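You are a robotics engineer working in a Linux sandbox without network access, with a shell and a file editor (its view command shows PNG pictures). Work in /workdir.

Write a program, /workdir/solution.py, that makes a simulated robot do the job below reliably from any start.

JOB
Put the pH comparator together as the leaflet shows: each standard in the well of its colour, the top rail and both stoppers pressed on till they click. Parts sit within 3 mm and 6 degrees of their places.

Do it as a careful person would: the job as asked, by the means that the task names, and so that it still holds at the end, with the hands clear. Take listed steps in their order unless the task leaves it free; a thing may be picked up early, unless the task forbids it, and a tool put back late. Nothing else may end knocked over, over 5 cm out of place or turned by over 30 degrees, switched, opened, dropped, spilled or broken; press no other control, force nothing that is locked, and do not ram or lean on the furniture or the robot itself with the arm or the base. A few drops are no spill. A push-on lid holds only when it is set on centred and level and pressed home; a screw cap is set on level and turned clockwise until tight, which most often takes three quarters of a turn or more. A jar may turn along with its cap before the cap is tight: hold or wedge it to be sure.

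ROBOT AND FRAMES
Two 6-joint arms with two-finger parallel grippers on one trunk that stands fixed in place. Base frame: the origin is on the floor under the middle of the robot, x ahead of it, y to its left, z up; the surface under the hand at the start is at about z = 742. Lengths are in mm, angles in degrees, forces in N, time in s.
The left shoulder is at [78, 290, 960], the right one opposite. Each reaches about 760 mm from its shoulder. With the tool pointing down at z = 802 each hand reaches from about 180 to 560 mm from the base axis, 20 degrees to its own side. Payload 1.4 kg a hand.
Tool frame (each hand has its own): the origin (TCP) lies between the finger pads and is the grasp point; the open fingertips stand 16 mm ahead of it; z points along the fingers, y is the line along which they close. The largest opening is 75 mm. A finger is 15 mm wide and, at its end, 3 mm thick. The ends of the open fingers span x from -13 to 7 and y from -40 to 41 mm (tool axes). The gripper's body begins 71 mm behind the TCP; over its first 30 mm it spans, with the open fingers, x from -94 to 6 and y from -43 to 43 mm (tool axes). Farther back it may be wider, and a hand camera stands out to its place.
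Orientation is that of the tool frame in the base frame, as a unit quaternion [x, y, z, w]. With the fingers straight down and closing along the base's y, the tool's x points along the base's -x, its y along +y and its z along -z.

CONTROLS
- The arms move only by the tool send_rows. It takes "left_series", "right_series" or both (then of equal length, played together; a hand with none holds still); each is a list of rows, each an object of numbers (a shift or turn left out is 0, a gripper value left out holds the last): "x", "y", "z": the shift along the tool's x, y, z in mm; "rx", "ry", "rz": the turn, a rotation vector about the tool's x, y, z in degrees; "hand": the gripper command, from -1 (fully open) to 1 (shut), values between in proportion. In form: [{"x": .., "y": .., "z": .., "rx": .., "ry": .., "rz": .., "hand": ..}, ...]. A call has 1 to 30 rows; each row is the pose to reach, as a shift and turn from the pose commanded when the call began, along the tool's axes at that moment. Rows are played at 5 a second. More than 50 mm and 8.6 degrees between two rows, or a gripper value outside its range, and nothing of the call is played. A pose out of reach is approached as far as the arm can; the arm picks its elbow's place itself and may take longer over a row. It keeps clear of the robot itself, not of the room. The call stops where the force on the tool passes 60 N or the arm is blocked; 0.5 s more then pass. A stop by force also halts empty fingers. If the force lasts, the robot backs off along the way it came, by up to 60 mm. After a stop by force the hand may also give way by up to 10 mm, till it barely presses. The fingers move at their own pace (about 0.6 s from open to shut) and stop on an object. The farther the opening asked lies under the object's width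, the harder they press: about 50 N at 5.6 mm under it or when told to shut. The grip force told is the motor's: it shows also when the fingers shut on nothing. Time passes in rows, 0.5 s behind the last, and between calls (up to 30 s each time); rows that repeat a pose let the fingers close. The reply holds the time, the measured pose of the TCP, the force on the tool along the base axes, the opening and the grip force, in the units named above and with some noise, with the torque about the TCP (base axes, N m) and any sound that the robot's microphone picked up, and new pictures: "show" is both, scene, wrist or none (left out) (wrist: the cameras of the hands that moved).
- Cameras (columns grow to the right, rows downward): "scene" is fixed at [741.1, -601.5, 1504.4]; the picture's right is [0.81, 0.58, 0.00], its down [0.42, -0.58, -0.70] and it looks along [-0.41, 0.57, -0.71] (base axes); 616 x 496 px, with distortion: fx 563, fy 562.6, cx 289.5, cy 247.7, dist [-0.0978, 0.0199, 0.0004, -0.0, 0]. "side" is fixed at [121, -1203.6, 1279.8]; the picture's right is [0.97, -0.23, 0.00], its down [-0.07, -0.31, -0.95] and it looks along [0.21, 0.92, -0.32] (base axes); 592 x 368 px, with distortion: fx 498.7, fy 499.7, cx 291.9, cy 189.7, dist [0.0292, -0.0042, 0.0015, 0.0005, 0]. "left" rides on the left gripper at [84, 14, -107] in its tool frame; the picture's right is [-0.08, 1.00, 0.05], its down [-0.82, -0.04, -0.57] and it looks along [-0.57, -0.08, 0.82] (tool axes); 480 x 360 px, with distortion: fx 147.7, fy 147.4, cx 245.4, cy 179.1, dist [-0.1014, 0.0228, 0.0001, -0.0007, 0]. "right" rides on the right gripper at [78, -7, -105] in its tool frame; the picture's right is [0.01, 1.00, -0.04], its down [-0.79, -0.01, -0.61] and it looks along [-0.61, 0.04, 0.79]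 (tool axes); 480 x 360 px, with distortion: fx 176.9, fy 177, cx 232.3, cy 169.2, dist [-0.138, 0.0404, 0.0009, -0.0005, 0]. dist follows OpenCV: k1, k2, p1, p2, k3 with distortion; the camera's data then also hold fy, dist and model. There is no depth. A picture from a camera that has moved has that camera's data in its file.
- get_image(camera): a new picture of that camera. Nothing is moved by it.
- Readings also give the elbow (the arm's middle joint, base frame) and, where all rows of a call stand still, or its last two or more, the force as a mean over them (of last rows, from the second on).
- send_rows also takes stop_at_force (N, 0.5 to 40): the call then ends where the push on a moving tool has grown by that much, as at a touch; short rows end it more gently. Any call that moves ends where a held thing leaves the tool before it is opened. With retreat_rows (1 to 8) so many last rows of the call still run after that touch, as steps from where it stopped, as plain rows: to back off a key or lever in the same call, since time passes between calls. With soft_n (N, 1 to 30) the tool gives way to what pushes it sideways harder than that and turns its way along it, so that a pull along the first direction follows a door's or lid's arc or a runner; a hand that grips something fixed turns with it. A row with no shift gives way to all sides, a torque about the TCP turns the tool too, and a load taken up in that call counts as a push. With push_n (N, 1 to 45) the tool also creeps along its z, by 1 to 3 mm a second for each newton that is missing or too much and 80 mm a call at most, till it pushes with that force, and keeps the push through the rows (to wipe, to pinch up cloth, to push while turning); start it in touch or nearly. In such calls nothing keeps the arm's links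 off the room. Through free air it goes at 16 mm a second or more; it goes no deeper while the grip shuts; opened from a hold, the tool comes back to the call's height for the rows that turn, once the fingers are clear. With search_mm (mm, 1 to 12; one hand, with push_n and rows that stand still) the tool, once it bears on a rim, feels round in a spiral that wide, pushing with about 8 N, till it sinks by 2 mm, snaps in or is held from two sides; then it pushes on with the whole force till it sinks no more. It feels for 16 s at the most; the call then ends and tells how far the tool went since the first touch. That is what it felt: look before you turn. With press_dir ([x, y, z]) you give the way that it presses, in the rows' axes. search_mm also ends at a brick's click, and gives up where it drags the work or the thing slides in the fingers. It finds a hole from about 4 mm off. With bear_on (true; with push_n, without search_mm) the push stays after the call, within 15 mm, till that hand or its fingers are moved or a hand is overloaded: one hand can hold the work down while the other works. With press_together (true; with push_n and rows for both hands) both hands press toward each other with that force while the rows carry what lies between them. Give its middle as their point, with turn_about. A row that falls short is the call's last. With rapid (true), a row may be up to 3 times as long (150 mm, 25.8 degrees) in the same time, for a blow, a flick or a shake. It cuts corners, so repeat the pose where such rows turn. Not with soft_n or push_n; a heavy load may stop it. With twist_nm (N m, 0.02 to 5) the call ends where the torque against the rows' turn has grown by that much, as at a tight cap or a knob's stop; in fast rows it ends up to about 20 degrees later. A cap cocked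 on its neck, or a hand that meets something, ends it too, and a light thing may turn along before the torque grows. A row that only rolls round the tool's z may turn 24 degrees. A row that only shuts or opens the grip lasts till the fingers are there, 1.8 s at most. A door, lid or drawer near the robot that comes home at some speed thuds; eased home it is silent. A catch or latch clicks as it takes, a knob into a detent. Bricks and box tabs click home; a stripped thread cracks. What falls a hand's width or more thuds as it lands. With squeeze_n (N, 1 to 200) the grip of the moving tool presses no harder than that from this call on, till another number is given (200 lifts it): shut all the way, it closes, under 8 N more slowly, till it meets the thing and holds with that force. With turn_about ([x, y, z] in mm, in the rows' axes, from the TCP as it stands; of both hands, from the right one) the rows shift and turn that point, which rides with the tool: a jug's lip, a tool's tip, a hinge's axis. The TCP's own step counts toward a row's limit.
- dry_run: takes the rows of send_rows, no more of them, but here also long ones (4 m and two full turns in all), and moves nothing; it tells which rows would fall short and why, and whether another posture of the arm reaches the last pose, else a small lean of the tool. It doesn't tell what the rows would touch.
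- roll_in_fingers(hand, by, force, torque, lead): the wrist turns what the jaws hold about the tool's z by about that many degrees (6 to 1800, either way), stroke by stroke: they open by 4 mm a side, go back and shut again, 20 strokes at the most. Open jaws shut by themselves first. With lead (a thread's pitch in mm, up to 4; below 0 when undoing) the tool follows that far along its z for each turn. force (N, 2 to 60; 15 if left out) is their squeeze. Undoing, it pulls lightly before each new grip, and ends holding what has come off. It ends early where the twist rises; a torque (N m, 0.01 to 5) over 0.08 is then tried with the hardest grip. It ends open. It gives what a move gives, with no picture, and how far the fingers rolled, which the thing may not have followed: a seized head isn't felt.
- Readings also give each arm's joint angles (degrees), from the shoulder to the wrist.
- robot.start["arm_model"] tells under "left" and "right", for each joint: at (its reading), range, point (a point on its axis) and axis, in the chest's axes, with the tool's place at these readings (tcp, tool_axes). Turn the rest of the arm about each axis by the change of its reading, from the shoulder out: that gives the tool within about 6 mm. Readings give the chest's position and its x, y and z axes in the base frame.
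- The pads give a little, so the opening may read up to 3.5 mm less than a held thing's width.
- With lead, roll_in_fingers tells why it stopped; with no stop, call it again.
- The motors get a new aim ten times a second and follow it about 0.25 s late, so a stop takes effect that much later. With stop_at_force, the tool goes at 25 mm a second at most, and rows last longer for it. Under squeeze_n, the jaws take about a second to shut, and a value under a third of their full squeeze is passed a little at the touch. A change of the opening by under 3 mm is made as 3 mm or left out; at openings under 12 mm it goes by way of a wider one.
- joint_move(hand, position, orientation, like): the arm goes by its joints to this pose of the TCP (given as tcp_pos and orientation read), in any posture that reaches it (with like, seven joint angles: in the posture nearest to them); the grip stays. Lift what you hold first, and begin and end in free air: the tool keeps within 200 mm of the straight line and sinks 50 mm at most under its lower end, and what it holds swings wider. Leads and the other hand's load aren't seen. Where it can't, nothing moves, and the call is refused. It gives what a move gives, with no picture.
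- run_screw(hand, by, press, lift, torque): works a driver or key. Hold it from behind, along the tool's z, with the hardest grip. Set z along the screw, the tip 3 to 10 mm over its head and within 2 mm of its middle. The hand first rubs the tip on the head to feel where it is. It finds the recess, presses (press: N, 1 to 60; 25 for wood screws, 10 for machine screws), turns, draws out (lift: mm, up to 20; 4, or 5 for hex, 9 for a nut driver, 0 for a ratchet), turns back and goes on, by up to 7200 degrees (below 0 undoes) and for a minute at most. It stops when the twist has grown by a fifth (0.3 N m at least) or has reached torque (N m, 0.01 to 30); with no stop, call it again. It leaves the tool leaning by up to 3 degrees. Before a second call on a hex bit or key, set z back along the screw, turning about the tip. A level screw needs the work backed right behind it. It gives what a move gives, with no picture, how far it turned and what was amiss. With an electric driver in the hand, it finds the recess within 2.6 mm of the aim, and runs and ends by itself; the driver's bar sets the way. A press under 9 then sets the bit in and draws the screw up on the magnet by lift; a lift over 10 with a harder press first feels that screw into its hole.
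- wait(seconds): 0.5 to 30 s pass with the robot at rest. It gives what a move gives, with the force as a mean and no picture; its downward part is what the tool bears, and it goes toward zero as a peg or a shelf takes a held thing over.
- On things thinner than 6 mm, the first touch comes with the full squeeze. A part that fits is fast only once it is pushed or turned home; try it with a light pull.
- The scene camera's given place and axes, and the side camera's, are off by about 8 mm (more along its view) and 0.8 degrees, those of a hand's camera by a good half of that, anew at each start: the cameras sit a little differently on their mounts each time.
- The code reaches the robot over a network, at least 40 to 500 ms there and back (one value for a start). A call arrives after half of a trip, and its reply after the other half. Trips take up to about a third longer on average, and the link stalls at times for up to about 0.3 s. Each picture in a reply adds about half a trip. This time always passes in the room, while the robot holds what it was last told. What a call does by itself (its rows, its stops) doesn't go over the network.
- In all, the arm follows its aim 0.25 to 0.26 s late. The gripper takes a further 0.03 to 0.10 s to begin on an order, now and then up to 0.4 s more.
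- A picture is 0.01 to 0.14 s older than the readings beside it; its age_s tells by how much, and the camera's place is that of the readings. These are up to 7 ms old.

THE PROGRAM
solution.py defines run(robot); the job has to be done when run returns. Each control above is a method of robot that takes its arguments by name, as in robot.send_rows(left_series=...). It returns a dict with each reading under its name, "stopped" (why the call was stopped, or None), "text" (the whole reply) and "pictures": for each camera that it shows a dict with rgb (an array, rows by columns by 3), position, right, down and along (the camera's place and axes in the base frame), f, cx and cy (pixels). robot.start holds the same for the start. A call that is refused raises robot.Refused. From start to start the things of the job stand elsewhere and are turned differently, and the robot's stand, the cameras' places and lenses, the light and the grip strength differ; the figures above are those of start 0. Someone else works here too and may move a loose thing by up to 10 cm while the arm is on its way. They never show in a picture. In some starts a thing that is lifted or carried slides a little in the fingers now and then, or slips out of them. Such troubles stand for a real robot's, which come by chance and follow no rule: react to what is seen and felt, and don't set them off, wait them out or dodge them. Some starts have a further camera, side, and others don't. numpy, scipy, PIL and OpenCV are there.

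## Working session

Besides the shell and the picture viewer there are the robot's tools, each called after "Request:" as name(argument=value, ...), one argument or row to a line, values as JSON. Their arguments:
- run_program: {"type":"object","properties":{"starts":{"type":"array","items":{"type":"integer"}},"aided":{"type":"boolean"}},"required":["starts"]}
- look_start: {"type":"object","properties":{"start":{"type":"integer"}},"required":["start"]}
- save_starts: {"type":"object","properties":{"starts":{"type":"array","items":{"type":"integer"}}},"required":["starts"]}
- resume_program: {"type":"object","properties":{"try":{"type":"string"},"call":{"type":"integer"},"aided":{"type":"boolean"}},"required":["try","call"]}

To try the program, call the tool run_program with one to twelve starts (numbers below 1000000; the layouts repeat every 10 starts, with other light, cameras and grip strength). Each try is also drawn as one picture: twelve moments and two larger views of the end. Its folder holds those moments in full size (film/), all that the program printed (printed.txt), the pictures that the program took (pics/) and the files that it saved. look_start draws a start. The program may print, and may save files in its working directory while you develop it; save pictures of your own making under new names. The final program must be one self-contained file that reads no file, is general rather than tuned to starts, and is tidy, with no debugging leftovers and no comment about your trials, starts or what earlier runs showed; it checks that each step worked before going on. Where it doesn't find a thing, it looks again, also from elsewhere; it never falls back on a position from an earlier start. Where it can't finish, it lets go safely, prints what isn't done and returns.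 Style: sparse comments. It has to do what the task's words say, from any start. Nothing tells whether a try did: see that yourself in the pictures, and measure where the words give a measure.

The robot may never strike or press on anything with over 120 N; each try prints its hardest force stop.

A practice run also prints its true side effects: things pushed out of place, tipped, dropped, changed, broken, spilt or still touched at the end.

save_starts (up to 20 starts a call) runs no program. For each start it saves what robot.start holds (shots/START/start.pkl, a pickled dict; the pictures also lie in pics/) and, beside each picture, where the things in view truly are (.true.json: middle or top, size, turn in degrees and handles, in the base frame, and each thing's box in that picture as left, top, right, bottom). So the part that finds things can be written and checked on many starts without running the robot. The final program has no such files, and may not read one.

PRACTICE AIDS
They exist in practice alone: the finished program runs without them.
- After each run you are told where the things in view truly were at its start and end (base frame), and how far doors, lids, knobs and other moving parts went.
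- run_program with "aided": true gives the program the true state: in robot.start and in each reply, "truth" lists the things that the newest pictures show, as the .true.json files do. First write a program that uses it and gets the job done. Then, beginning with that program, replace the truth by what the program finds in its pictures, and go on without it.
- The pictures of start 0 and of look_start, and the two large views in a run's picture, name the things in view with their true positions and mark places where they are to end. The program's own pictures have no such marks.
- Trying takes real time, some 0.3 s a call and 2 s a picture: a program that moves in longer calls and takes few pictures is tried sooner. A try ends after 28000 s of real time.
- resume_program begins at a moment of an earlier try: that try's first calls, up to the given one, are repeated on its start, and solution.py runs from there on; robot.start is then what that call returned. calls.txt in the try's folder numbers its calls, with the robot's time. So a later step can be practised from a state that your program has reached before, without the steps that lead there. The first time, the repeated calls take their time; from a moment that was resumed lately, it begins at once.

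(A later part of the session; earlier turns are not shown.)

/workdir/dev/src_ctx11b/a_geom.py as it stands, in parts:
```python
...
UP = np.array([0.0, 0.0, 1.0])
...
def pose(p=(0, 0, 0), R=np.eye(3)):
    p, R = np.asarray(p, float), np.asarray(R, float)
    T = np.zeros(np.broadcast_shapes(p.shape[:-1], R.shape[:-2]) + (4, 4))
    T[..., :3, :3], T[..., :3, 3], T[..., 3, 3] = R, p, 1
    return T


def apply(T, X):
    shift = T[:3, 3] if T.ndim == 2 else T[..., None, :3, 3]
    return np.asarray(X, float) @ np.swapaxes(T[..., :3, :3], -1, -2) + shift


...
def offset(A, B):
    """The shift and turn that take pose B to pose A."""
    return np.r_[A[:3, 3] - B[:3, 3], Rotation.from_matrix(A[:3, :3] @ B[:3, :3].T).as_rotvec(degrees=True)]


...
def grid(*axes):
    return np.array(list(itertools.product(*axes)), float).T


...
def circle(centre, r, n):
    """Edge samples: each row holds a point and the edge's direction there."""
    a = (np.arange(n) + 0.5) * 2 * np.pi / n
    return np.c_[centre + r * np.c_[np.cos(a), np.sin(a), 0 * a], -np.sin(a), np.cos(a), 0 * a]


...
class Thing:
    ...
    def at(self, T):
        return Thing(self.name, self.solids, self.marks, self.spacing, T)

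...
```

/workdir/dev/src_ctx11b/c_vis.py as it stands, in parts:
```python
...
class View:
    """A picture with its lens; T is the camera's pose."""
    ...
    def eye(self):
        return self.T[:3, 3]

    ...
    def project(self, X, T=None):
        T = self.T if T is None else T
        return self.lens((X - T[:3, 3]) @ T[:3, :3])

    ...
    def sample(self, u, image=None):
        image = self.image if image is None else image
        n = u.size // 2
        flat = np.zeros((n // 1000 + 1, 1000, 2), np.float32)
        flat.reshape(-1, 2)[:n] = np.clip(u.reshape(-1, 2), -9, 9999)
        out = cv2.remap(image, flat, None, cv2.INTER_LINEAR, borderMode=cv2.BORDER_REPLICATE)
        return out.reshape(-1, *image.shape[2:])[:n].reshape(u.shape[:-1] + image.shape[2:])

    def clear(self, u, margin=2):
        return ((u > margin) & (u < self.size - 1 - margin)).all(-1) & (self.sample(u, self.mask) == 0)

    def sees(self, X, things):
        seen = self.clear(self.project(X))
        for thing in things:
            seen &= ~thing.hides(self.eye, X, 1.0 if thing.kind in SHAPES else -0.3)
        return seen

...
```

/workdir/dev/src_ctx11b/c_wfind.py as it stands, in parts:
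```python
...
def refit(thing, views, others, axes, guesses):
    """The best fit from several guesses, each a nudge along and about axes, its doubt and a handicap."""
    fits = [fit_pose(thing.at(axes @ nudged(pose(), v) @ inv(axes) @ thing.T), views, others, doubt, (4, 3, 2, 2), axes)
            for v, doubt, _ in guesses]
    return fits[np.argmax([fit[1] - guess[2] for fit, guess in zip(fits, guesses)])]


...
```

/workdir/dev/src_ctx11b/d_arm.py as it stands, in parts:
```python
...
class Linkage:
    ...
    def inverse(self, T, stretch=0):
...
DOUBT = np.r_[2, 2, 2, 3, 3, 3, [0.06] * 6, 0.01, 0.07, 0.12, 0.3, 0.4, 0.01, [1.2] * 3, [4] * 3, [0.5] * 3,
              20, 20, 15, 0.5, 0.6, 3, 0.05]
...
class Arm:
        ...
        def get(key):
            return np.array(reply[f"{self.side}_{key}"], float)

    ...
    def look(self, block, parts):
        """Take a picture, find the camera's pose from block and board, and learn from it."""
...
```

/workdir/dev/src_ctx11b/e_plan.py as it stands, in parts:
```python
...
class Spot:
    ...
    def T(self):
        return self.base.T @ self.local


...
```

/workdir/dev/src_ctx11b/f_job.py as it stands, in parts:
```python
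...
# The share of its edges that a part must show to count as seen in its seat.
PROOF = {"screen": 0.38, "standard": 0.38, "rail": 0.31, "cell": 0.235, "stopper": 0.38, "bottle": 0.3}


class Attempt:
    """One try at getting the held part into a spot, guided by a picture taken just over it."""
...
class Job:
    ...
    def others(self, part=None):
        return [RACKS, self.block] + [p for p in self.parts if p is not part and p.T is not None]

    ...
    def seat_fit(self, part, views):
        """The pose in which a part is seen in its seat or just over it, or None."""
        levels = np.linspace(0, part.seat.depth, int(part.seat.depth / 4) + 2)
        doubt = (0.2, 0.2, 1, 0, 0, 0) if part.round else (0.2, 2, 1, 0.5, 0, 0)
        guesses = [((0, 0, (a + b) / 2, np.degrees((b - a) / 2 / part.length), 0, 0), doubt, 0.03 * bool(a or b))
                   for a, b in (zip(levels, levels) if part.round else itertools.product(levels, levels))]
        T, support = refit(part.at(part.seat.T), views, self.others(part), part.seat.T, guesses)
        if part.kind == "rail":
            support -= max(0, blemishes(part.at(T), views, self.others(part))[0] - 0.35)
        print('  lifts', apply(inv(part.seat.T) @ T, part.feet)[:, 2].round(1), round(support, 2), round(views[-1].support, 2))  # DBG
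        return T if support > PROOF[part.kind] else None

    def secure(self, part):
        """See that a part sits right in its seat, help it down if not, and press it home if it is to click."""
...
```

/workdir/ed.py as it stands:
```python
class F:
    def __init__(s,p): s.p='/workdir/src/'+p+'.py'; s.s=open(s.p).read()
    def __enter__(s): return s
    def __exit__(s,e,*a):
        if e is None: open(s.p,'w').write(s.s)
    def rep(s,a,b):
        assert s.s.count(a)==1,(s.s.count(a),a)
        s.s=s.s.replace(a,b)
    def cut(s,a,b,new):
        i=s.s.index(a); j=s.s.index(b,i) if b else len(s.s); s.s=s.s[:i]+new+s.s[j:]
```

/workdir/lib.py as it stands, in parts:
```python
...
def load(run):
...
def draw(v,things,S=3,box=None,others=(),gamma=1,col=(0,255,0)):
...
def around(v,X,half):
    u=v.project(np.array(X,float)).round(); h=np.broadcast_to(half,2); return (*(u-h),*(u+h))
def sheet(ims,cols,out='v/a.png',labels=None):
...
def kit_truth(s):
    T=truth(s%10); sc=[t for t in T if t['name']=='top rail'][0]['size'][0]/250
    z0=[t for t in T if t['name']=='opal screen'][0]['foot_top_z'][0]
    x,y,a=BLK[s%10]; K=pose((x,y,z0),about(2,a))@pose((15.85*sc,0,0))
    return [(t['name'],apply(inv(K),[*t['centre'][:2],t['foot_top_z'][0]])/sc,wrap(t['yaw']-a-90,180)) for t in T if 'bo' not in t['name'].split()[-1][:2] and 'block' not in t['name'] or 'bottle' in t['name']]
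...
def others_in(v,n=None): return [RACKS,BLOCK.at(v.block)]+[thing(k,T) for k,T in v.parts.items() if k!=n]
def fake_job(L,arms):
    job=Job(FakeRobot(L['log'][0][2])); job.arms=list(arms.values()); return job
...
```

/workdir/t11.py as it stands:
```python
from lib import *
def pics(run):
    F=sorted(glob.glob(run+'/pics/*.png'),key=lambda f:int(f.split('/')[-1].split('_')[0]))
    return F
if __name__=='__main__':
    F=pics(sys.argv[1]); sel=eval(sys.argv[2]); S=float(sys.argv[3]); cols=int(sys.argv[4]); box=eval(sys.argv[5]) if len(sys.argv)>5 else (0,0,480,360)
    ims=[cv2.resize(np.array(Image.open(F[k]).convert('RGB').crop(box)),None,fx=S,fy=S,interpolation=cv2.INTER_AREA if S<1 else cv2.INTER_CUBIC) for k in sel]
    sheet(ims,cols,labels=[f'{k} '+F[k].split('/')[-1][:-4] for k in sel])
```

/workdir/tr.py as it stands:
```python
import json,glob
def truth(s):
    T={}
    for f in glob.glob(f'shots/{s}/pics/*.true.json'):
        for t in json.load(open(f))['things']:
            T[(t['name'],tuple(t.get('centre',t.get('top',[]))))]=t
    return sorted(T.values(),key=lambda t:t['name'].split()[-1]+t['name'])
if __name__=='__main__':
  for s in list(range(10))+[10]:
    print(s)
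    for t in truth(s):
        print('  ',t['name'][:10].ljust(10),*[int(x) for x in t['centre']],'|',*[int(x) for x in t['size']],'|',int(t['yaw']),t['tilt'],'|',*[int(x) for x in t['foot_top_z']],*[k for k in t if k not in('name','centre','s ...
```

View /workdir/v/a.png

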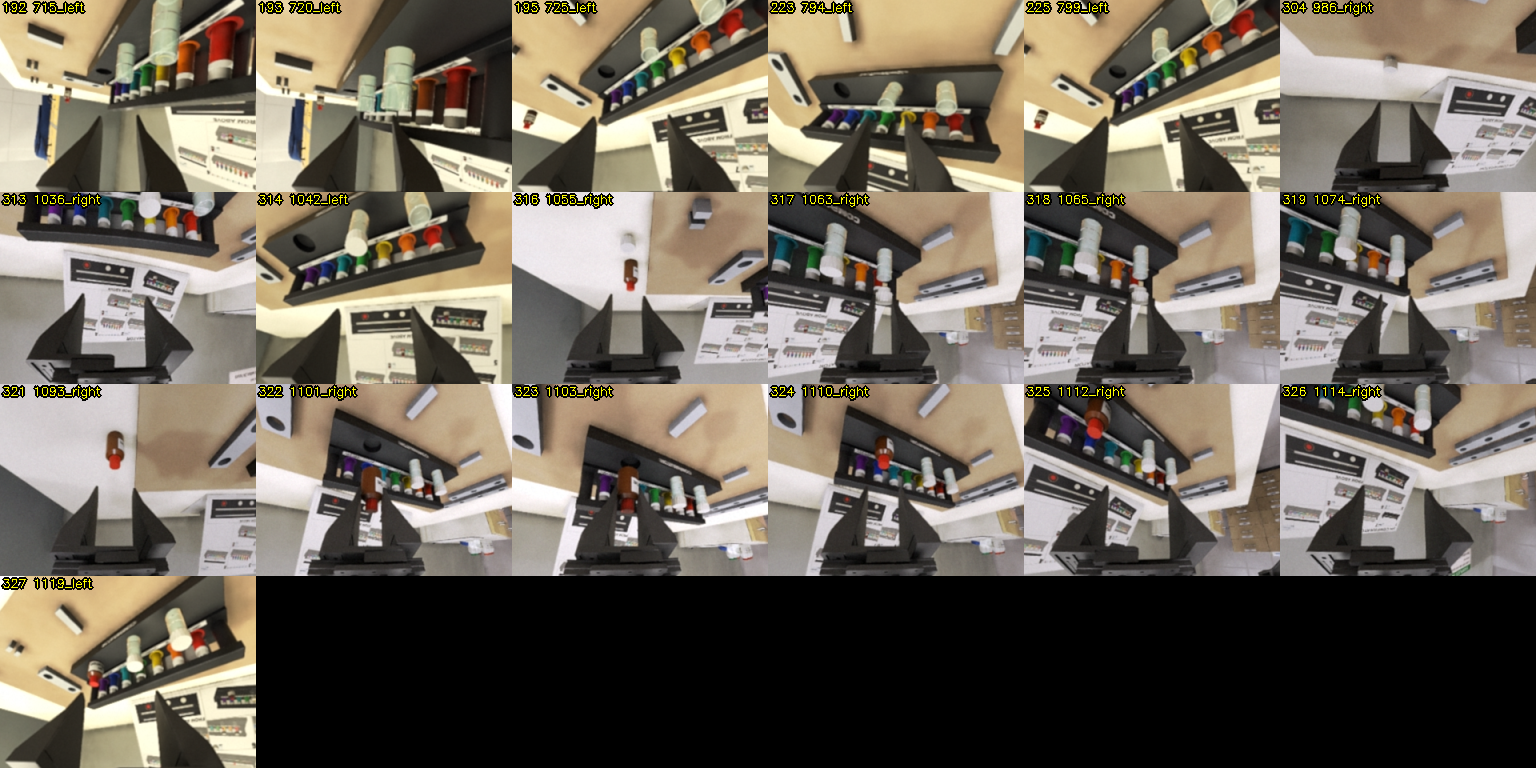

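```bash
cd /workdir && python3 t11.py runs/053_start211 "[99,100,101,102,103,104,105,106,110,141,178,179,180,181,182,232,233,238]" 0.8 6 '(80,10,400,250)'
```

```text
(no output)
```

View /workdir/v/a.png

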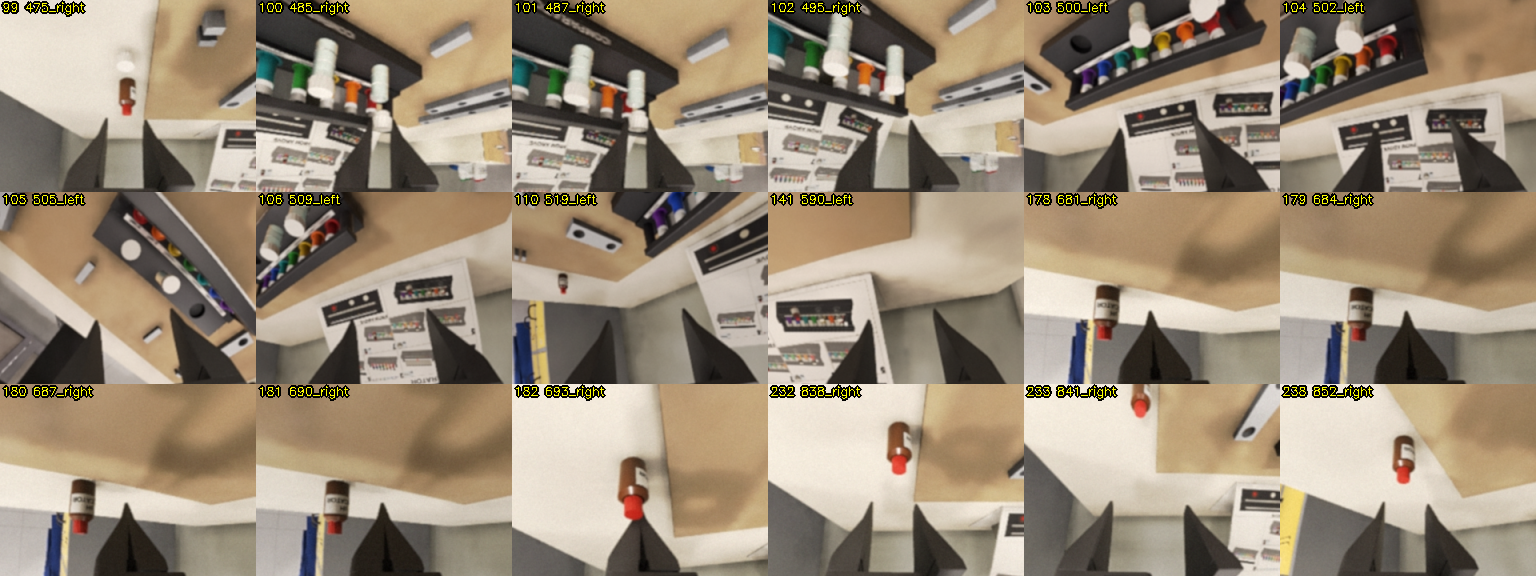

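```bash
cd /workdir && sed -n '1,47p;78,240p' src/c_wfind.py
```

```text
# ---------------------------------------------------------------- finding parts

def edge_map(views, z, xs, ys):
    """The edges that the views agree on at height z, each as strength * exp(2i * direction of its normal)."""
    total, weight = np.zeros((len(xs), len(ys)), np.complex64), np.full((len(xs), len(ys)), 0.03, np.float32)
    for view in views:
        i, j = (np.flatnonzero(abs(g - e) < 1.3 * view.eye[2]) for g, e in zip((xs, ys), view.eye))
        i, j = i[:len(i) // 5 * 5], j[:len(j) // 5 * 5]
        if len(i) and len(j):
            X = np.stack(np.broadcast_arrays(xs[i[2::5], None], ys[j[2::5]], z), -1)
            u, far = view.project(X), norm(view.eye - X, axis=-1)
            w = view.clear(u, 6) * ((view.eye[2] - z) / far) ** 2 * (200 / far) ** 2
            w = w * cv2.erode((w > 0).astype(np.uint8), None, borderValue=0)
            u, w = (cv2.resize(a.astype(np.float32), (len(j), len(i))) for a in (u, w))
            top = cv2.remap(view.image, u, None, cv2.INTER_LINEAR)
            g = np.square(cv2.Sobel(top, -1, 0, 1) + 1j * cv2.Sobel(top, -1, 1, 0)).sum(-1)
            window = np.s_[i[0]:i[-1] + 1, j[0]:j[-1] + 1]
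            total[window] += w * g / (abs(g) + 50 ** 2)
            weight[window] += w
    return total / weight


def outline_peaks(edges, outline, yaws, allowed):
    """The allowed places for a level outline in an edge map, the best first: (score, row, column, yaw)."""
    best, angle = np.zeros(edges.shape, np.float32), np.zeros(edges.shape)
    half = int(abs(outline[:, :2]).max() * 1.1) + 2
    for yaw in yaws:
        R, kernel = about(2, yaw), np.zeros((2 * half + 1,) * 2, np.complex64)
        cells = np.round(outline[:, :3] @ R.T).astype(int) + half
        np.add.at(kernel, (cells[:, 0], cells[:, 1]), -np.exp(2j * np.radians(heading(outline[:, 3:]) + yaw)))
        score = sum(cv2.filter2D(f(edges).copy(), -1, f(kernel).copy()) for f in (np.real, np.imag)) / len(outline)
        angle[score > best], best = yaw, np.maximum(best, score)
    i, j = np.nonzero((best == cv2.dilate(best, np.ones((15, 15)))) & (best > 0.11) & allowed)
    return sorted(zip(best[i, j], i, j, angle[i, j]), reverse=True)


def fit_pose(thing, views, others, doubt, reaches=(3, 2, 2), axes=None):
    """Fit a thing to the views. doubt is how far it may shift along and turn about axes. Returns pose and support."""
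    axes = pose(thing.T[:3, 3]) if axes is None else axes
    local, prior, v = inv(axes) @ thing.T, np.diag(np.maximum(doubt, 1e-3) ** -2.0), np.zeros(6)
    for reach in reaches:
        found = [Matches(view, thing.at(axes @ nudged(pose(), v) @ local), others, reach) for view in views]
        r, A = jacobian(lambda x: np.concatenate([m.residual(axes @ nudged(pose(), x) @ local) for m in found]), v)
        v = v - np.linalg.solve(A.T @ A + prior, A.T @ r + prior @ v)
    return axes @ nudged(pose(), v) @ local, sum(m.weight.sum() for m in found) / (len(r) + 10)


    """How clearly a thin line shows round a cell at height z."""
    E, found = circle(z * UP, cell.radius, 24), [0]
    X, along = apply(cell.T, E[:, :3]), E[:, 3:] @ cell.T[:3, :3].T
    for view in views:
        u, n = view.across(X, along)
        ridge = abs(2 * view.sample(u) - view.sample(u + 1.2 * n) - view.sample(u - 1.2 * n)).mean(1)
        found += list(ridge[view.clear(u) & ~cell.hides(view.eye, X, -0.2)])
    return np.mean(found)


def upper_face(rail):
    """A frame in the middle of the rail's uppermost face with z out of it, and half of that face's width."""
    half = rail.half_width(UP)
    extents = np.array([half, rail.radius] * 2)
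    faces = rail.T @ pose((rail.height - half) * UP, about(1, (0, 90, 180, 270))) @ pose(np.outer(extents, UP))
    k = faces[:, 2, 2].argmax()
    return faces[k], extents[k - 1]


def blemishes(rail, views, others):
    """How clearly edges run across and along the rail's uppermost face, which in its true pose has none."""
    face, half = upper_face(rail)
    X = apply(face, grid(np.linspace(-1, 1, 7) * (half - 5), np.linspace(-119, 119, 240), (0,)).T).reshape(7, -1, 3)
    worst = []
    for k, facing in enumerate((0.2, 0.6)):
        seen = np.array([view.sees(X, others) & ((view.eye - X) @ face[:3, 2] > facing * norm(view.eye - X, axis=-1))
                         for view in views])
        edges = seen * [view.contrast(*view.across(X, face[:3, k])) for view in views]
        worst.append((edges.sum((0, k + 1)) / (seen.sum((0, k + 1)) + 1)).max())
    return np.array(worst)


def rail_likeness(rail, views, others):
    """Credit for the rail showing a plain face, being sunk into nothing and, once rolled over, showing its pins."""
    body, *pins = (apply(rail.T, solid.edges(UP, 3)[:, :3]) for solid in rail.solids)
    X = np.concatenate([body, *pins])
    ground = TABLE_Z * (BOARD.distance(X * [1, 1, 0]) > 0)
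    sunk = max((ground - X[:, 2]).max(), *(-thing.distance(body).min() for thing in others))
    credit = -0.03 * max(0, sunk - 2) - 0.4 * np.maximum(blemishes(rail, views, others) - (0.3, 0.18), 0).sum()
    if tilt(rail.T) > 70:
        found = [0.4]
        for view in views:
            E = seen_edges(view, rail, others)
            E = E[apply(inv(rail.T), E[:, :3])[:, 2] < 7]
            found += list(view.contrast(*view.across(E[:, :3], E[:, 3:])))
        credit += 0.5 * (np.mean(found) - 0.45)
    return credit


def likeness(part, views, others):
    """Credit for a round part showing one even colour in all views and, for a cell, its green tint and its mark."""
    def green(rgb):
        return rgb @ (-1, 1.6, -0.6) / (rgb.mean(-1) + 10)

    X = apply(part.T, grid((-3, 3), (-3, 3), np.linspace(11, max(0.6 * part.height, 15), 4)).T)
    lights, tints = [], []
    for view in views:
        rgb = view.sample(view.project(X))[view.sees(X, others)]
        lights += list(rgb.mean(1))
        tints += list(green(rgb) - np.median(green(view.image[::8, ::8][view.mask[::8, ::8] == 0])))
    credit = -0.0015 * max(0, np.ptp(np.percentile(lights or [0, 255], (15, 85))) - 60)
    if part.kind == "cell":
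        upper, lower = (max(graduation(views, part, z + dz) for dz in (-0.8, 0, 0.8))
                        for z in (33.8, part.height - 33.8))
        credit += 1.5 * np.clip(np.percentile(tints or [0], 25), -0.04, 0.05) + 0.005 * np.clip(upper - lower, -8, 8)
    return credit


def looks_right(part, views, others):
    """Whether the colours and marks at the part's pose are the part's own."""
    top = part.height - 5 * (tilt(part.T) > 30)
    (hue, tint, light), side = (colour(views, part, z, others) for z in (top, 0.65 * part.height))
    if part.kind == "rail":
        along = [colour(views, part.at(part.T @ pose(0.8 * p - 3 * UP)), part.height, others)
                 for p in np.linspace(*part.feet, 5)]
        return sum(0 < light < 135 and tint * light < 16 + 0.12 * light for _, tint, light in along) >= 2
    if part.kind == "bottle":
        return tint > 0.3 and abs(wrap(hue)) < 25
    return tint < 0.26 and light > 115 and (part.kind != "standard" or side[1] > 0.33)


def sort_standards(parts):
    """Share out the poses found among the standards so that the hues seen there fit best."""
    found = [(part.T, part.hue) for part in parts if part.T is not None]
    misfit = wrap(np.subtract.outer([hue for _, hue in found], [HUES[part.name.split()[0]] for part in parts]))
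    for part in parts:
        part.T = None
    for i, j in zip(*linear_sum_assignment(np.minimum(misfit ** 2, 40 ** 2))):
        if abs(misfit[i, j]) < 25:
            parts[j].T, parts[j].hue = found[i]


def is_free(part, things):
    """Whether the other things leave room for a part in its pose."""
    core = apply(part.T, np.outer(np.linspace(13 if part.round else 0.8 * part.height, 0.8 * part.height, 6), UP))
    return all(t.distance(core if t.kind in SHAPES else core[-1]).min() > min(part.radius, 6) - 1
               and (tilt(part.T) < 60 or t.distance(apply(part.T, part.feet)).min() > -3) for t in things)


def attitudes(part, fallen):
    """The ways in which a part may rest: its poses over the ground and its top outline, with its height and yaws."""
    r, l, h = part.solids[-1 if part.round else 0].hi
    outline, yaws = (circle(0, r, 64), [0]) if part.round else (rectangle(-r, r, -l, l, 0, 1), range(0, 180, 2))
    ways = [([pose()], outline, h, yaws)]
    half = part.half_width(UP)
    lying = pose(R=about(2, np.arange(0, 360, 30))) @ pose(part.radius * UP, about(1, 90)) @ pose((half - h) * UP)
    if fallen and part.kind == "stopper":
        ways.append(([pose(h * UP, about(1, 180)), *lying], outline, h - part.solids[0].hi[2], yaws))
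    elif fallen:
        flank = rectangle(-half, half, -part.length, part.length, 0, 1)
        ways.append((lying[::6], flank, part.radius * (2 - part.round), range(0, 180, 5 if part.round else 2)))
    if fallen and part.kind == "rail":
        # On its back, or propped on its pins and an edge.
        rolled = pose(np.outer((half, 11, 11, 12, 12), UP), about(1, (180, 58, -58, 35, -35))) @ pose((half - h) * UP)
        ways.append((rolled, outline, 2 * half, yaws))
    return ways


def rough_poses(part, views, things, xs, ys, fallen):
    """Where the part's outline shows: (score, axes, pose in them, doubt along and about them)."""
    grounds = [0, TABLE_Z] + fallen * [7.5, 14.4, 22, *PERCHES.get(part.kind, ())]
    rim = BOARD.distance(np.stack(np.broadcast_arrays(xs[:, None], ys, TABLE_Z / 2), -1))
    for (poses, outline, height, yaws), ground in itertools.product(attitudes(part, fallen), grounds):
        z, allowed = ground + 1.5 * (part.kind == "rail"), rim < 3 if ground >= 0 else (rim > -3) | (not part.round)
        peaks = outline_peaks(edge_map(views, z + height, xs, ys), outline, yaws, allowed)
        for score, i, j, yaw in peaks[:30 if part.round else 4]:
            axes = pose((xs[i], ys[j], z), about(2, yaw))
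            if ground >= 0 and score < 0.25:
                continue
            spine = np.linspace(*apply(axes, part.feet), 9)
            if ground > 0 and min(thing.distance(spine).min() for thing in things) > 25:
                continue
            for rest in poses:
                propped = abs(rest[2, 2]) < 0.5 and ground > 0
                doubt = {"screen": (3, 5, 0.5, 0.3, 0, 2), "rail": (3, 5, 3, 1, 10 * (20 < tilt(rest) < 80), 2)}
                doubt = doubt.get(part.kind, (3, 3, 4 * propped, 0, 8 * propped, 10))
                yield score * (0.7 if ground > 0 else 1), axes, rest, doubt
    if fallen and part.round:
        # It may also lean in the mouth of its seat or in a socket that is too wide for it.
        sockets = HOLDER_SOCKETS + [(apply(part.seat.base.T, c), r) for c, r in BLOCK_SOCKETS]
        mouths = [(apply(part.seat.T, part.seat.depth * UP), 0)] + [(c, 8) for c, r in sockets if r > part.radius + 1]
        for (mouth, sunk), yaw, lean in itertools.product(mouths, range(0, 360, 30), (15, 30, 45)):
            rest = pose(R=about(1, lean)) @ pose(-sunk * UP)
            yield 0.35, pose(mouth - 3 * UP, about(2, yaw)), rest, (2, 2, 3, 8, 8, 0)


def candidates(part, views, things, xs, ys, fallen):
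    """Poses at which the views may show the part: (merit, pose, the views that show it best)."""
    for score, axes, rest, doubt in rough_poses(part, views, things, xs, ys, fallen):
        guess = part.at(axes @ rest)
        showing = [view for view in views if view.clear(view.project(guess.middle))]
        near = sorted(showing, key=lambda view: norm(view.eye - guess.middle))[:6]
        if near and is_free(guess, things) and (not part.round or looks_right(guess, near, things)):
            guess.T, support = fit_pose(guess, near, things, doubt, (3, 3, 2, 2)[bool(tilt(rest) < 1):], axes)
            if support > 0.15 and part.round and 5 < tilt(rest) < 60:
                guess.T, support = fit_pose(guess, near, things, doubt)
            if support > 0.15 and is_free(guess, things) and looks_right(guess, near, things):
                refuted = sum(norm((T - guess.T)[:3, 3]) < 12 and T[:3, 2] @ guess.T[:3, 2] > 0.8 for T in part.refuted)
                judge = likeness if part.round else rail_likeness
                credit = 0 if part.kind == "screen" else judge(guess, near, things)
                yield support * score ** 0.3 + credit - 0.07 * refuted, guess.T, near
```

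```bash
cd /workdir && sed -n '/^def locate_camera/,$p' src/c_vis.py; python3 - <<'E'
from lib import *
L=pickle.load(open('runs/054_start211/log.pkl','rb'))
print({k:(v if k!='rgb' else 0) for k,v in L['log'][0][2]['pictures']['left'].items()})
print([(v['side'],offset(v['block'],pose())[[0,1,5]].round(1)) for v in L['views'][-2:]])
E
```

```text
def locate_camera(view, spread, block, parts, thorough):
    """Fit view.T, whose covariance is spread, and the block's place on the board to their edges.

    Returns what the picture tells about the camera, as an information matrix and vector, or None.
    """
    T0, B0 = view.T, block.T

    def poses(v):
        return nudged(B0, np.r_[v[6:8], 0, 0, 0, v[8]]), nudged(T0, v[:6])

    def fit(reaches, loose, slid, points=(), pixels=()):
        prior, v = inv(block_diag(spread + loose, block.spread + np.diag([slid, slid, slid / 3]) ** 2)), np.zeros(9)

        def solve(residual):
            r, A = jacobian(lambda x: residual(*poses(x)).ravel(), v)
            return v - np.linalg.solve(A.T @ A + prior, A.T @ r + prior @ v), A.T @ A + prior

        for _ in range(4 if len(points) else 0):
            v = solve(lambda B, T: view.project(apply(B @ inv(B0), points), T) - pixels)[0]
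        for reach in reaches:
            B, view.T = poses(v)
            a = Matches(view, block.at(B), parts + [RACKS], reach)
            b = Matches(view, RACKS, parts + [block.at(B)], reach)
            v, info = solve(lambda B, T: np.r_[a.residual(B, T), b.residual(RACKS.T, T)])
        view.T = T0
        support = min((a.weight.sum() + b.weight.sum()) / (len(a.X) + len(b.X) + 20),
                      (a.weight.sum() + 50) / (len(a.X) + 50))
        return support - 0.03 * (len(points) > 0), v, inv(info), spread + loose

    fits, wide = [fit((3, 2, 2), 0, 0)], (6, 5, 4, 3, 2, 2, 2)
    if thorough or fits[0][0] < 0.5:
        E = seen_edges(view, block, parts)
        both = np.r_[E, seen_edges(view, RACKS, parts + [block])]
        if len(both) > 40:
            fits.append(fit(wide, np.diag([1.5] * 3 + [0.7] * 3) ** 2, 0, *best_shift(view, both)))
        if len(E) > 100:
            fits.append(fit(wide, 0, 5, *best_shift(view, E)))
    if thorough or max(f[0] for f in fits) < 0.45:
        rings = find_rings(view, apply(B0, RINGS[3]), 170, range(-60, 61, 2))
        if rings:
            fits.append(fit(wide, 0, 0 if thorough else 50, apply(B0, RINGS[list(rings)]), list(rings.values())))
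    view.support, v, spreads, prior = max(fits, key=lambda f: f[0])
    if view.support < (0.4 if thorough else 0.34):
        view.support = 0
        return None
    (block.T, view.T), block.spread = poses(v), spreads[6:, 6:] + np.diag([0.1, 0.1, 0.03]) ** 2
    return inv(spreads[:6, :6]) - inv(prior), inv(spreads[:6, :6]) @ v[:6]


def hue_strength(rgb, hue):
    a, b = rgb[..., 0] - (rgb[..., 1] + rgb[..., 2]) / 2, 0.866 * (rgb[..., 1] - rgb[..., 2])
    c, s = float(np.cos(np.radians(hue))), float(np.sin(np.radians(hue)))
    return np.maximum(0, a * c + b * s - 1.3 * np.abs(b * c - a * s))


def find_rings(view, centre, half, yaws):
    """Seek the row of coloured wells on the level plane round centre: {ring's index: pixel}."""
    step, pad = 1.5, 90
    g = np.arange(-half, half, step)
    u = view.project(np.stack(np.broadcast_arrays(centre[0] + g[:, None], centre[1] + g, centre[2]), -1))
    top = view.sample(u) * view.clear(u)[..., None]
    r = np.hypot(*np.mgrid[-12:13, -12:13]) * step
    ring, rest = np.exp(-0.5 * ((r - 9.5) / 2.5) ** 2), 2.0 * (r < 4) + ((r > 14) & (r < 18))
    maps = [cv2.filter2D(hue_strength(top, h), -1, ring / ring.sum() - rest / rest.sum()) for h in HUES.values()]
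    soft = [np.pad(np.sqrt(np.maximum(cv2.dilate(m, np.ones((3, 3))), 0)), pad) for m in maps]
    best, n = -1, len(g)
    for yaw, pitch in itertools.product(np.radians(yaws), np.arange(26, 36)):
        steps = np.round(np.arange(-3, 4)[:, None] * pitch / step * [-np.sin(yaw), np.cos(yaw)]).astype(int)
        total = sum(m[pad + i:pad + i + n, pad + j:pad + j + n] for m, (i, j) in zip(soft, steps))
        if total.max() > best:
            best, cells = total.max(), np.unravel_index(total.argmax(), total.shape) + steps
    rings = {}
    for k, (i, j) in enumerate(cells):
        if 3 <= min(i, j) and max(i, j) < n - 3:
            near = maps[k][i - 3:i + 4, j - 3:j + 4]
            if near.max() > 4:
                rings[k] = u[i - 3:i + 4, j - 3:j + 4].reshape(-1, 2)[near.argmax()]
    return rings if len(rings) >= 5 else {}


{'position': array([ 180.3,  582.3, 1071.9]), 'right': array([0.18, 0.98, 0.02]), 'down': array([ 0.75, -0.15,  0.64]), 'along': array([ 0.64, -0.1 , -0.76]), 'f': 180.3, 'cx': 233.8, 'cy': 180.3, 'fy': 180.2, 'dist': array([-0.15,  0.05,  0.  , -0.  ,  0.  ]), 'model': 'radial', 'age_s': 0.056, 'rgb': 0}
[('right', array([-20.4,  -0.7,   7.1])), ('left', array([-20.3,  -0.7,   7.1]))]
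```

```bash
cd /workdir && export OMP_NUM_THREADS=1 OPENBLAS_NUM_THREADS=1; cat > t12.py <<'E'
from t11 import *
def tidy(run,dev,ks,nseated):
    L,V,arms=load(dev); job=fake_job(L,arms); F=pics(run); out={}
    first=[v for v in V if len(v.parts)>=14][0]
    for p in job.parts: p.T=first.parts[p.name]
    job.block.T=V[-1].block; job.block.spread=np.diag([6,6,3])**2; job.seated=job.parts[:nseated]
    for p in job.seated: p.T=p.seat.T
    for a in arms.values(): a.sightings=[0]*20; a.spread=np.diag((DOUBT*0.05)**2)
    for k in ks:
        a=arms[F[k][:-4].split('_')[-1]]; P={k:np.array(v) if isinstance(v,list) else v for k,v in json.load(open(F[k][:-3]+'json')).items()}
        P['rgb']=np.array(Image.open(F[k]).convert('RGB')); a.q=a.linkage.inverse(View(P).T@inv(a.bracket)); a.lag=np.zeros(6)
        a.gap=75 if P['position'][2]>915 else 33
        a.robot.get_image=lambda camera: dict(text='',pictures={camera:P})
        out[k]=job.look(a)
    return job,out
if __name__=='__main__':
    job,V=tidy('runs/053_start211','runs/054_start211',range(96,108),12)
    print([(k,round(v.support,2),v.eye.round()) for k,v in V.items()],offset(job.block.T,pose()))
    st,cell=job.parts[12],job.parts[10]; st.T=st.seat.T
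    for ks in ([102],[103],[104],[103,104],[105],[106]):
        print(ks); job.seat_fit(st,[V[k] for k in ks]); job.seat_fit(cell,[V[k] for k in ks])
    sheet([draw(V[k],[st,cell],4,around(V[k],st.middle,55)) for k in (102,103,104,105)],4)
E
python3 t12.py
```

```text
[(96, np.float64(0.62), array([-183.,  -43.,  200.])), (97, np.float64(0.68), array([-142.,   51.,  175.])), (98, np.float64(0.54), array([-163.,   74.,  186.])), (99, np.float64(0.47), array([-258., -370.,  120.])), (100, np.float64(0.52), array([-181.,  -29.,  125.])), (101, np.float64(0.52), array([-181.,  -29.,  120.])), (102, np.float64(0.5), array([-173.,  -27.,  140.])), (103, np.float64(0.56), array([-146.,   31.,  200.])), (104, np.float64(0.55), array([-129.,  117.,  175.])), (105, np.float64(0.66), array([-67.,  72., 236.])), (106, np.float64(0.52), array([-125.,  185.,  235.])), (107, np.float64(0.57), array([-152.,   78.,  236.]))] [-17.88   1.16   0.     0.     0.     5.66]
[102]
  lifts [0.5 0.5] 0.39 0.5
  lifts [-0. -0.] 0.55 0.5
[103]
  lifts [-0.3 -0.3] 0.35 0.56
  lifts [-0. -0.] 0.04 0.56
[104]
  lifts [-0.1 -0.1] 0.34 0.55
  lifts [-0. -0.] 0.12 0.55
[103, 104]
  lifts [0.2 0.2] 0.38 0.55
  lifts [12.5 12.5] 0.12 0.55
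[105]
  lifts [-0. -0.] 0.19 0.66
  lifts [0. 0.] 0.0 0.66
[106]
  lifts [-0.3 -0.3] 0.38 0.52
  lifts [-0. -0.] 0.29 0.52
```

View /workdir/v/a.png

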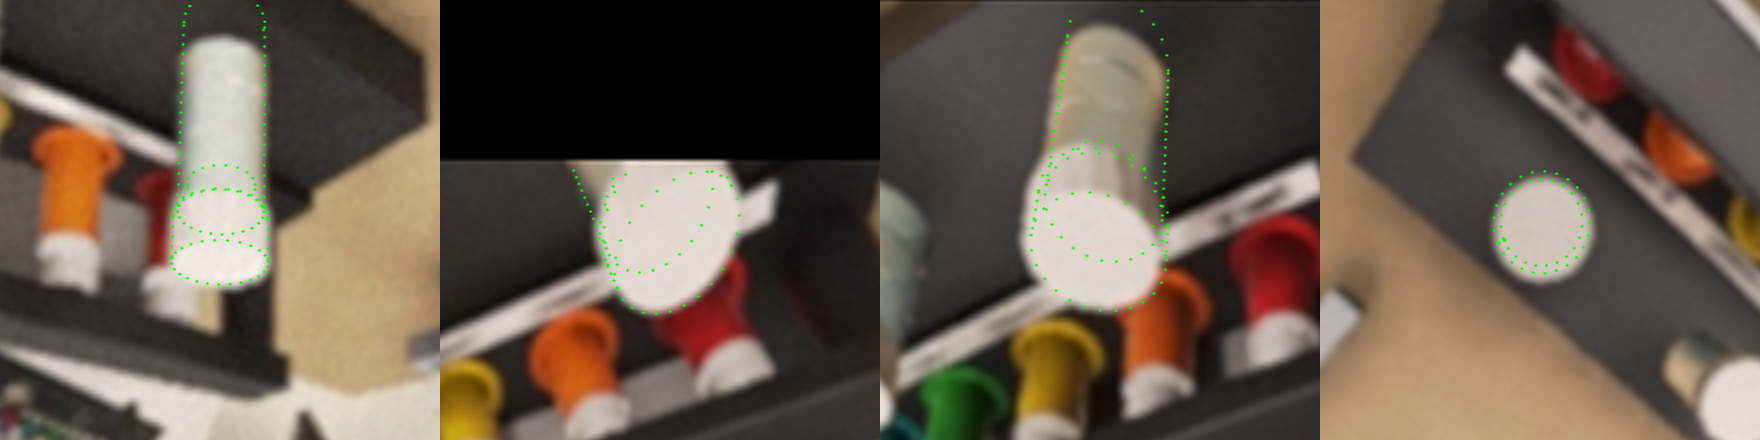

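```bash
cd /workdir && export OMP_NUM_THREADS=1 OPENBLAS_NUM_THREADS=1; sed -n '/^def seen_edges/,/^def best_shift/p' src/c_vis.py; sed -n '/^class Cylinder/,/^class Thing/p' src/a_geom.py; sed -n '/def contrast/,/^def /p' src/c_vis.py | head -32; sed -n '/^class Thing/,$p' src/a_geom.py | sed -n '/def edges/,/def hides/p'
```

```text
def seen_edges(view, thing, others):
    """A thing's edge samples that the view shows: points and directions."""
    E = thing.edges(view.eye)
    E = np.c_[apply(thing.T, E[:, :3]), E[:, 3:] @ thing.T[:3, :3].T]
    return E[view.sees(E[:, :3], others)]


def best_shift(view, E):
class Cylinder:
    def __init__(self, r, z0, z1, y=0.0):
        self.r, self.z0, self.z1, self.c = r, z0, z1, np.array([0.0, y])
        self.lo, self.hi = np.array([-r, y - r, z0]), np.array([r, y + r, z1])

    def distance(self, X):
        a = norm(X[..., :2] - self.c, axis=-1) - self.r
        b = np.maximum(self.z0 - X[..., 2], X[..., 2] - self.z1)
        return np.hypot(np.maximum(a, 0), np.maximum(b, 0)) + np.minimum(np.maximum(a, b), 0)

    def hides(self, eye, X, grow):
        d = eye - X + 1e-9
        a, b = (self.z0 - grow - X[..., 2]) / d[..., 2], (self.z1 + grow - X[..., 2]) / d[..., 2]
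        lo, hi = np.maximum(np.minimum(a, b), 0), np.minimum(np.maximum(a, b), 1)
        e, d = X[..., :2] - self.c, d[..., :2]
        t = np.clip(-(e * d).sum(-1) / (d * d).sum(-1), lo, hi)
        return (lo < hi) & (norm(e + t[..., None] * d, axis=-1) < self.r + grow)

    def edges(self, eye, spacing):
        out = [circle((*self.c, z), self.r, max(8, int(6.3 * self.r / spacing))) for z in (self.z0, self.z1)]
        d = eye[:2] - self.c
        for side in (-1, 1):
            a = np.arctan2(d[1], d[0]) + side * np.arccos(min(1, self.r / (norm(d) + 1e-9)))
            e = self.c + self.r * np.array([np.cos(a), np.sin(a)])
            out.append(line((*e, self.z0), (*e, self.z1), spacing))
        return np.concatenate(out)


class Thing:
    def contrast(self, u, n):
        """How clearly, from 0 to 1, an edge with normal n passes through pixel u."""
        g = norm(self.sample(u + n) - self.sample(u - n), axis=-1)
        return self.clear(u) * g / (g + 30)

    def match(self, X, along, reach):
        """Seek edges across the projected samples: their pixels, normals and strengths from 0 to 1."""
        u, n = self.across(X, along)
        t = n[:, ::-1] * [-1, 1]
        k = np.arange(-reach - 1.5, reach + 1.51, 0.5)
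        across = u[:, None] + k[:, None] * n[:, None]
        I = sum(self.sample(across + s * t[:, None]) for s in (-0.7, 0, 0.7)) / 3
        g = norm(I[:, 4:] + I[:, 3:-1] - I[:, 1:-3] - I[:, :-4], axis=2) / 5.2
        k = k[3:-3]
        peak = (g[:, 1:-1] >= g[:, :-2]) & (g[:, 1:-1] > g[:, 2:])
        score = peak * np.sqrt(g[:, 1:-1]) * np.exp(-0.5 * (k / reach) ** 2)
        i, j = np.arange(len(X)), score.argmax(1)
        a, b, c = g[i, j], g[i, j + 1], g[i, j + 2]
        d = np.clip(k[j] + 0.25 * (a - c) / np.minimum(a - 2 * b + c, -1e-6), -reach, reach)
        return u + n * d[:, None], n, peak.any(1) * np.clip((b - 1.5) / 6, 0, 1)


class Matches:
    """The edges of one thing as found in one view."""

    def __init__(self, view, thing, others, reach):
        E = thing.edges(view.eye)
        E = E[view.sees(apply(thing.T, E[:, :3]), others)]
        self.view, self.X = view, E[:, :3]
        self.u, self.n, self.strength = view.match(apply(thing.T, self.X), E[:, 3:] @ thing.T[:3, :3].T, reach)
        self.weight = self.strength / (1 + (self.miss(thing.T) / (0.22 * reach)) ** 2)

    def edges(self, eye):
        """The edge samples, in the body's own frame, that it doesn't hide from eye."""
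        eye = apply(inv(self.T), eye)
        E = np.concatenate([s.edges(eye, self.spacing) for s in self.solids] + self.marks)
        return E[~np.any([s.hides(eye, E[:, :3], -0.25) for s in self.solids], axis=0)]
```

```bash
cd /workdir && export OMP_NUM_THREADS=1 OPENBLAS_NUM_THREADS=1; cat > t13.py <<'E'
from lib import *
rows=[]
for run in sys.argv[2:]:
    L,V,arms=load(run); job=fake_job(L,arms); P={p.name:p for p in job.parts}
    def inseat(v,n): return n in v.parts and v.held!=n and norm((v.parts[n]-v.block@P[n].seat.local)[:3,3])<5
    for k,v in enumerate(V):
        if not v.support or v.held or not inseat(v,'top rail'): continue
        for n in ('middle cell','outer cell','middle stopper','outer stopper','indicator bottle'):
            p=P[n]; base=n.split()[0]
            if p.kind=='stopper' and not inseat(v,base+' cell'): continue
            S=v.block@p.seat.local; q=p.at(S); O=others_in(v,n)
            if norm(v.eye-q.middle)>260 or not v.sees(apply(S,[(0,0,p.height)]),[]).all(): continue
            levels=np.linspace(0,p.seat.depth,int(p.seat.depth/4)+2)
            fits=[refit(q,[v],O,S,[((0,0,a,0,0,0),(d,d,1,0,0,0),0.03*bool(a)) for a in levels]) for d in (0.2,0.8)]
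            T=fits[1][0]
            X=apply(T,circle((0,0,p.height-1),6,12)[:,:3] if p.kind=='stopper' else grid((-4,0,4),(-4,4),(22,30)).T)
            ok=v.clear(v.project(X)); rgb=v.sample(v.project(X))[ok].min(1) if ok.sum()>3 else [np.nan]
            d=v.eye-apply(S,p.height*UP)
            rows.append(dict(run=run,k=k,n=n,kind=p.kind,pos=inseat(v,n),capped=p.kind=='cell' and inseat(v,base+' stopper'),s0=fits[0][1],s1=fits[1][1],lo=np.percentile(rgb,15),hi=np.percentile(rgb,85),white=np.percentile(v.image.min(2),95),el=np.degrees(np.arcsin(d[2]/norm(d))),full=v.clear(v.project(apply(S,[(0,0,min(13,p.height)),(0,0,p.height)])),15).all()))
pickle.dump(rows,open(sys.argv[1],'wb'))
E
(python3 t13.py v/r1.pkl runs/052_* runs/054_* runs/046_start13[0-4] & python3 t13.py v/r2.pkl runs/050_* runs/046_start13[5-9]; wait); cat > t14.py <<'E'
import pickle,numpy as np
np.set_printoptions(suppress=True,precision=2,linewidth=200)
R=pickle.load(open('v/r1.pkl','rb'))+pickle.load(open('v/r2.pkl','rb'))
for r in R: r['rel']=r['lo']/r['white']; r['even']=r['lo']/r['hi']
for kind,capped in(('stopper',0),('cell',0),('cell',1),('bottle',0)):
  for pos in (1,0):
    S=[r for r in R if r['kind']==kind and r['pos']==pos and r['capped']==capped]
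    if S: print(kind,capped,'pos' if pos else 'neg',len(S),*[f"{f} {np.nanpercentile([r[f] for r in S],(0,2,10,50) if pos else (50,90,98,100))}" for f in('s0','s1','lo','rel','even')])
E
python3 t14.py
```

```text
stopper 0 pos 533 s0 [0.18 0.38 0.44 0.55] s1 [0.38 0.45 0.51 0.6 ] lo [126.11 161.07 177.17 201.95] rel [0.65 0.81 0.88 0.98] even [0.85 0.94 0.97 0.98]
stopper 0 neg 232 s0 [0.21 0.28 0.31 0.33] s1 [0.23 0.3  0.33 0.36] lo [ 16.29  46.11 102.75 142.32] rel [0.08 0.21 0.53 0.62] even [0.14 0.52 0.72 0.81]
cell 0 pos 222 s0 [0.24 0.31 0.35 0.44] s1 [0.24 0.32 0.36 0.46] lo [ 89.61  91.47 107.   134.87] rel [0.41 0.43 0.51 0.66] even [0.58 0.74 0.8  0.86]
cell 0 neg 253 s0 [0.16 0.24 0.27 0.35] s1 [0.19 0.26 0.3  0.49] lo [ 26.41  46.39  52.93 141.01] rel [0.13 0.22 0.24 0.61] even [0.5  0.87 0.92 0.94]
cell 1 pos 529 s0 [0.   0.1  0.19 0.36] s1 [0.   0.17 0.25 0.43] lo [ 70.51  85.92 104.72 139.89] rel [0.34 0.43 0.5  0.68] even [0.47 0.56 0.7  0.84]
bottle 0 pos 140 s0 [0.36 0.37 0.41 0.47] s1 [0.36 0.38 0.42 0.5 ] lo [ 4.46  5.8  10.53 20.74] rel [0.03 0.03 0.05 0.1 ] even [0.04 0.09 0.12 0.24]
bottle 0 neg 330 s0 [0.17 0.24 0.28 0.34] s1 [0.2  0.26 0.3  0.38] lo [20.96 45.1  67.01 89.95] rel [0.1  0.22 0.32 0.41] even [0.31 0.83 0.9  0.94]
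```

```bash
cd /workdir && export OMP_NUM_THREADS=1 OPENBLAS_NUM_THREADS=1; python3 - <<'E'
from ed import *
with F('c_wfind') as f:
    f.rep('''def upper_face(rail):''','''def paleness(views, part, z):
    """How pale a round part looks all over at height z, as a share of its picture's white."""
    found, X = [], apply(part.T, circle(z * UP, 5.5, 12)[:, :3])
    for view in views:
        lights = view.sample(view.project(X))[view.clear(view.project(X))].min(1)
        if len(lights) > 5:
            found.append(np.percentile(lights, 15) / np.percentile(view.image.min(2), 95))
    return np.mean(found or [0])


def upper_face(rail):''')
with F('f_job') as f:
    f.rep('''"stopper": 0.38, "bottle": 0.3}
''','''"stopper": 0.38, "bottle": 0.3}
# Pale parts count for more the paler they look: the height to look at, and what an empty seat shows there at most.
PALE = {"cell": (26, 0.33), "stopper": (17.5, 0.62)}
''')
    f.rep('''        doubt = (0.2, 0.2, 1, 0, 0, 0) if part.round else (0.2, 2, 1, 0.5, 0, 0)
''','''        play = 0.8 if part.kind in PALE else 0.2
        doubt = (play, play, 1, 0, 0, 0) if part.round else (play, 2, 1, 0.5, 0, 0)
''')
    f.rep('''self.others(part))[0] - 0.35)
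''','''self.others(part))[0] - 0.35)
        elif part.kind in PALE:
            z, empty = PALE[part.kind]
            support += 0.8 * (paleness(views, part.at(T), z) - empty)
''')
E
cat > t15.py <<'E'
from lib import *
import io,contextlib,re
rows=[]
for run in sys.argv[2:]:
    L,V,arms=load(run); job=fake_job(L,arms); P={p.name:p for p in job.parts}
    def inseat(v,n): return n in v.parts and v.held!=n and norm((v.parts[n]-v.block@P[n].seat.local)[:3,3])<5
    for k,v in enumerate(V):
        if not v.support or v.held or not inseat(v,'opal screen'): continue
        job.block.T=v.block
        for p in job.parts: p.T=v.parts.get(p.name)
        for n,p in P.items():
            base=n.split()[0]
            if not p.round or (p.kind=='standard')==inseat(v,'top rail') or p.kind=='bottle': continue
            if p.kind=='stopper' and not inseat(v,base+' cell'): continue
            S=p.seat.T
            if norm(v.eye-p.at(S).middle)>260 or not v.sees(apply(S,[(0,0,p.height),(0,0,p.height/2)]),[]).all(): continue
            with contextlib.redirect_stdout(io.StringIO()) as o: job.seat_fit(p,[v])
            w=o.getvalue().replace('[',' ').replace(']',' ').split()
            rows.append(dict(run=run,k=k,n=n,kind=p.kind,pos=inseat(v,n),capped=p.kind=='cell' and inseat(v,base+' stopper'),s=float(w[3]),lift=float(w[1])))
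pickle.dump(rows,open(sys.argv[1],'wb'))
E
(python3 t15.py v/r1.pkl runs/052_* runs/054_* runs/046_start13[0-4] & python3 t15.py v/r2.pkl runs/050_* runs/046_start13[5-9]; wait); cat > t14.py <<'E'
import pickle,numpy as np
np.set_printoptions(suppress=True,precision=2,linewidth=200)
R=pickle.load(open('v/r1.pkl','rb'))+pickle.load(open('v/r2.pkl','rb'))
for kind,capped in(('stopper',0),('cell',0),('cell',1),('standard',0)):
  for pos in (1,0):
    S=[r for r in R if r['kind']==kind and r['pos']==pos and r['capped']==capped]
    if S: print(kind,capped,'pos' if pos else 'neg',len(S),np.percentile([r['s'] for r in S],(0,0.5,2,10,50) if pos else (50,90,98,99.5,100)),np.percentile([r['lift'] for r in S],(1,50,90,99,100)) if pos else '',[(r['run'][5:],r['k'],r['n'][:3]) for r in sorted(S,key=lambda r:r['s']*(2*pos-1))[:2]])
E
python3 t14.py; python3 t12.py | tail -18 | tr '\n' ' '
```

```text
stopper 0 pos 532 [0.57 0.64 0.7  0.77 0.88] [-0.4   0.2   2.7   4.57  5.9 ] [('050_start149', 109, 'mid'), ('052_start152', 111, 'out')]
stopper 0 neg 232 [-0.2  -0.1   0.15  0.21  0.21]  [('052_start174', 117, 'out'), ('050_start151', 444, 'out')]
cell 0 pos 220 [0.47 0.49 0.5  0.55 0.71] [-0.48  0.3   0.71  4.66 12.3 ] [('050_start151', 284, 'mid'), ('050_start151', 321, 'mid')]
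cell 0 neg 240 [0.04 0.15 0.2  0.43 0.44]  [('050_start151', 305, 'out'), ('052_start174', 104, 'out')]
cell 1 pos 513 [0.3  0.35 0.38 0.47 0.69] [ 0.   0.  12.3 12.5 13.2] [('052_start170', 98, 'mid'), ('052_start174', 122, 'out')]
standard 0 pos 1316 [0.   0.34 0.42 0.48 0.56] [-0.58 -0.1   0.2   0.5  15.  ] [('054_start202', 99, 'blu'), ('054_start202', 99, 'tea')]
standard 0 neg 1310 [0.15 0.24 0.3  0.34 0.38]  [('046_start139', 40, 'red'), ('046_start139', 41, 'pur')]
[102]   lifts [0.7 0.7] 0.8 0.5   lifts [-0. -0.] 1.04 0.5 [103]   lifts [2.3 2.3] 0.78 0.56   lifts [6.2 6.2] -0.07 0.56 [104]   lifts [2.2 2.2] 0.92 0.55   lifts [-0. -0.] 0.6 0.55 [103, 104]   lifts [1.1 1.1] 0.84 0.55   lifts [-0. -0.] 0.61 0.55 [105]   lifts [3.6 3.6] 0.88 0.66   lifts [0. 0.] 0.51 0.66 [106]   lifts [0.2 0.2] 0.94 0.52   lifts [0. 0.] 0.56 0.52 
```

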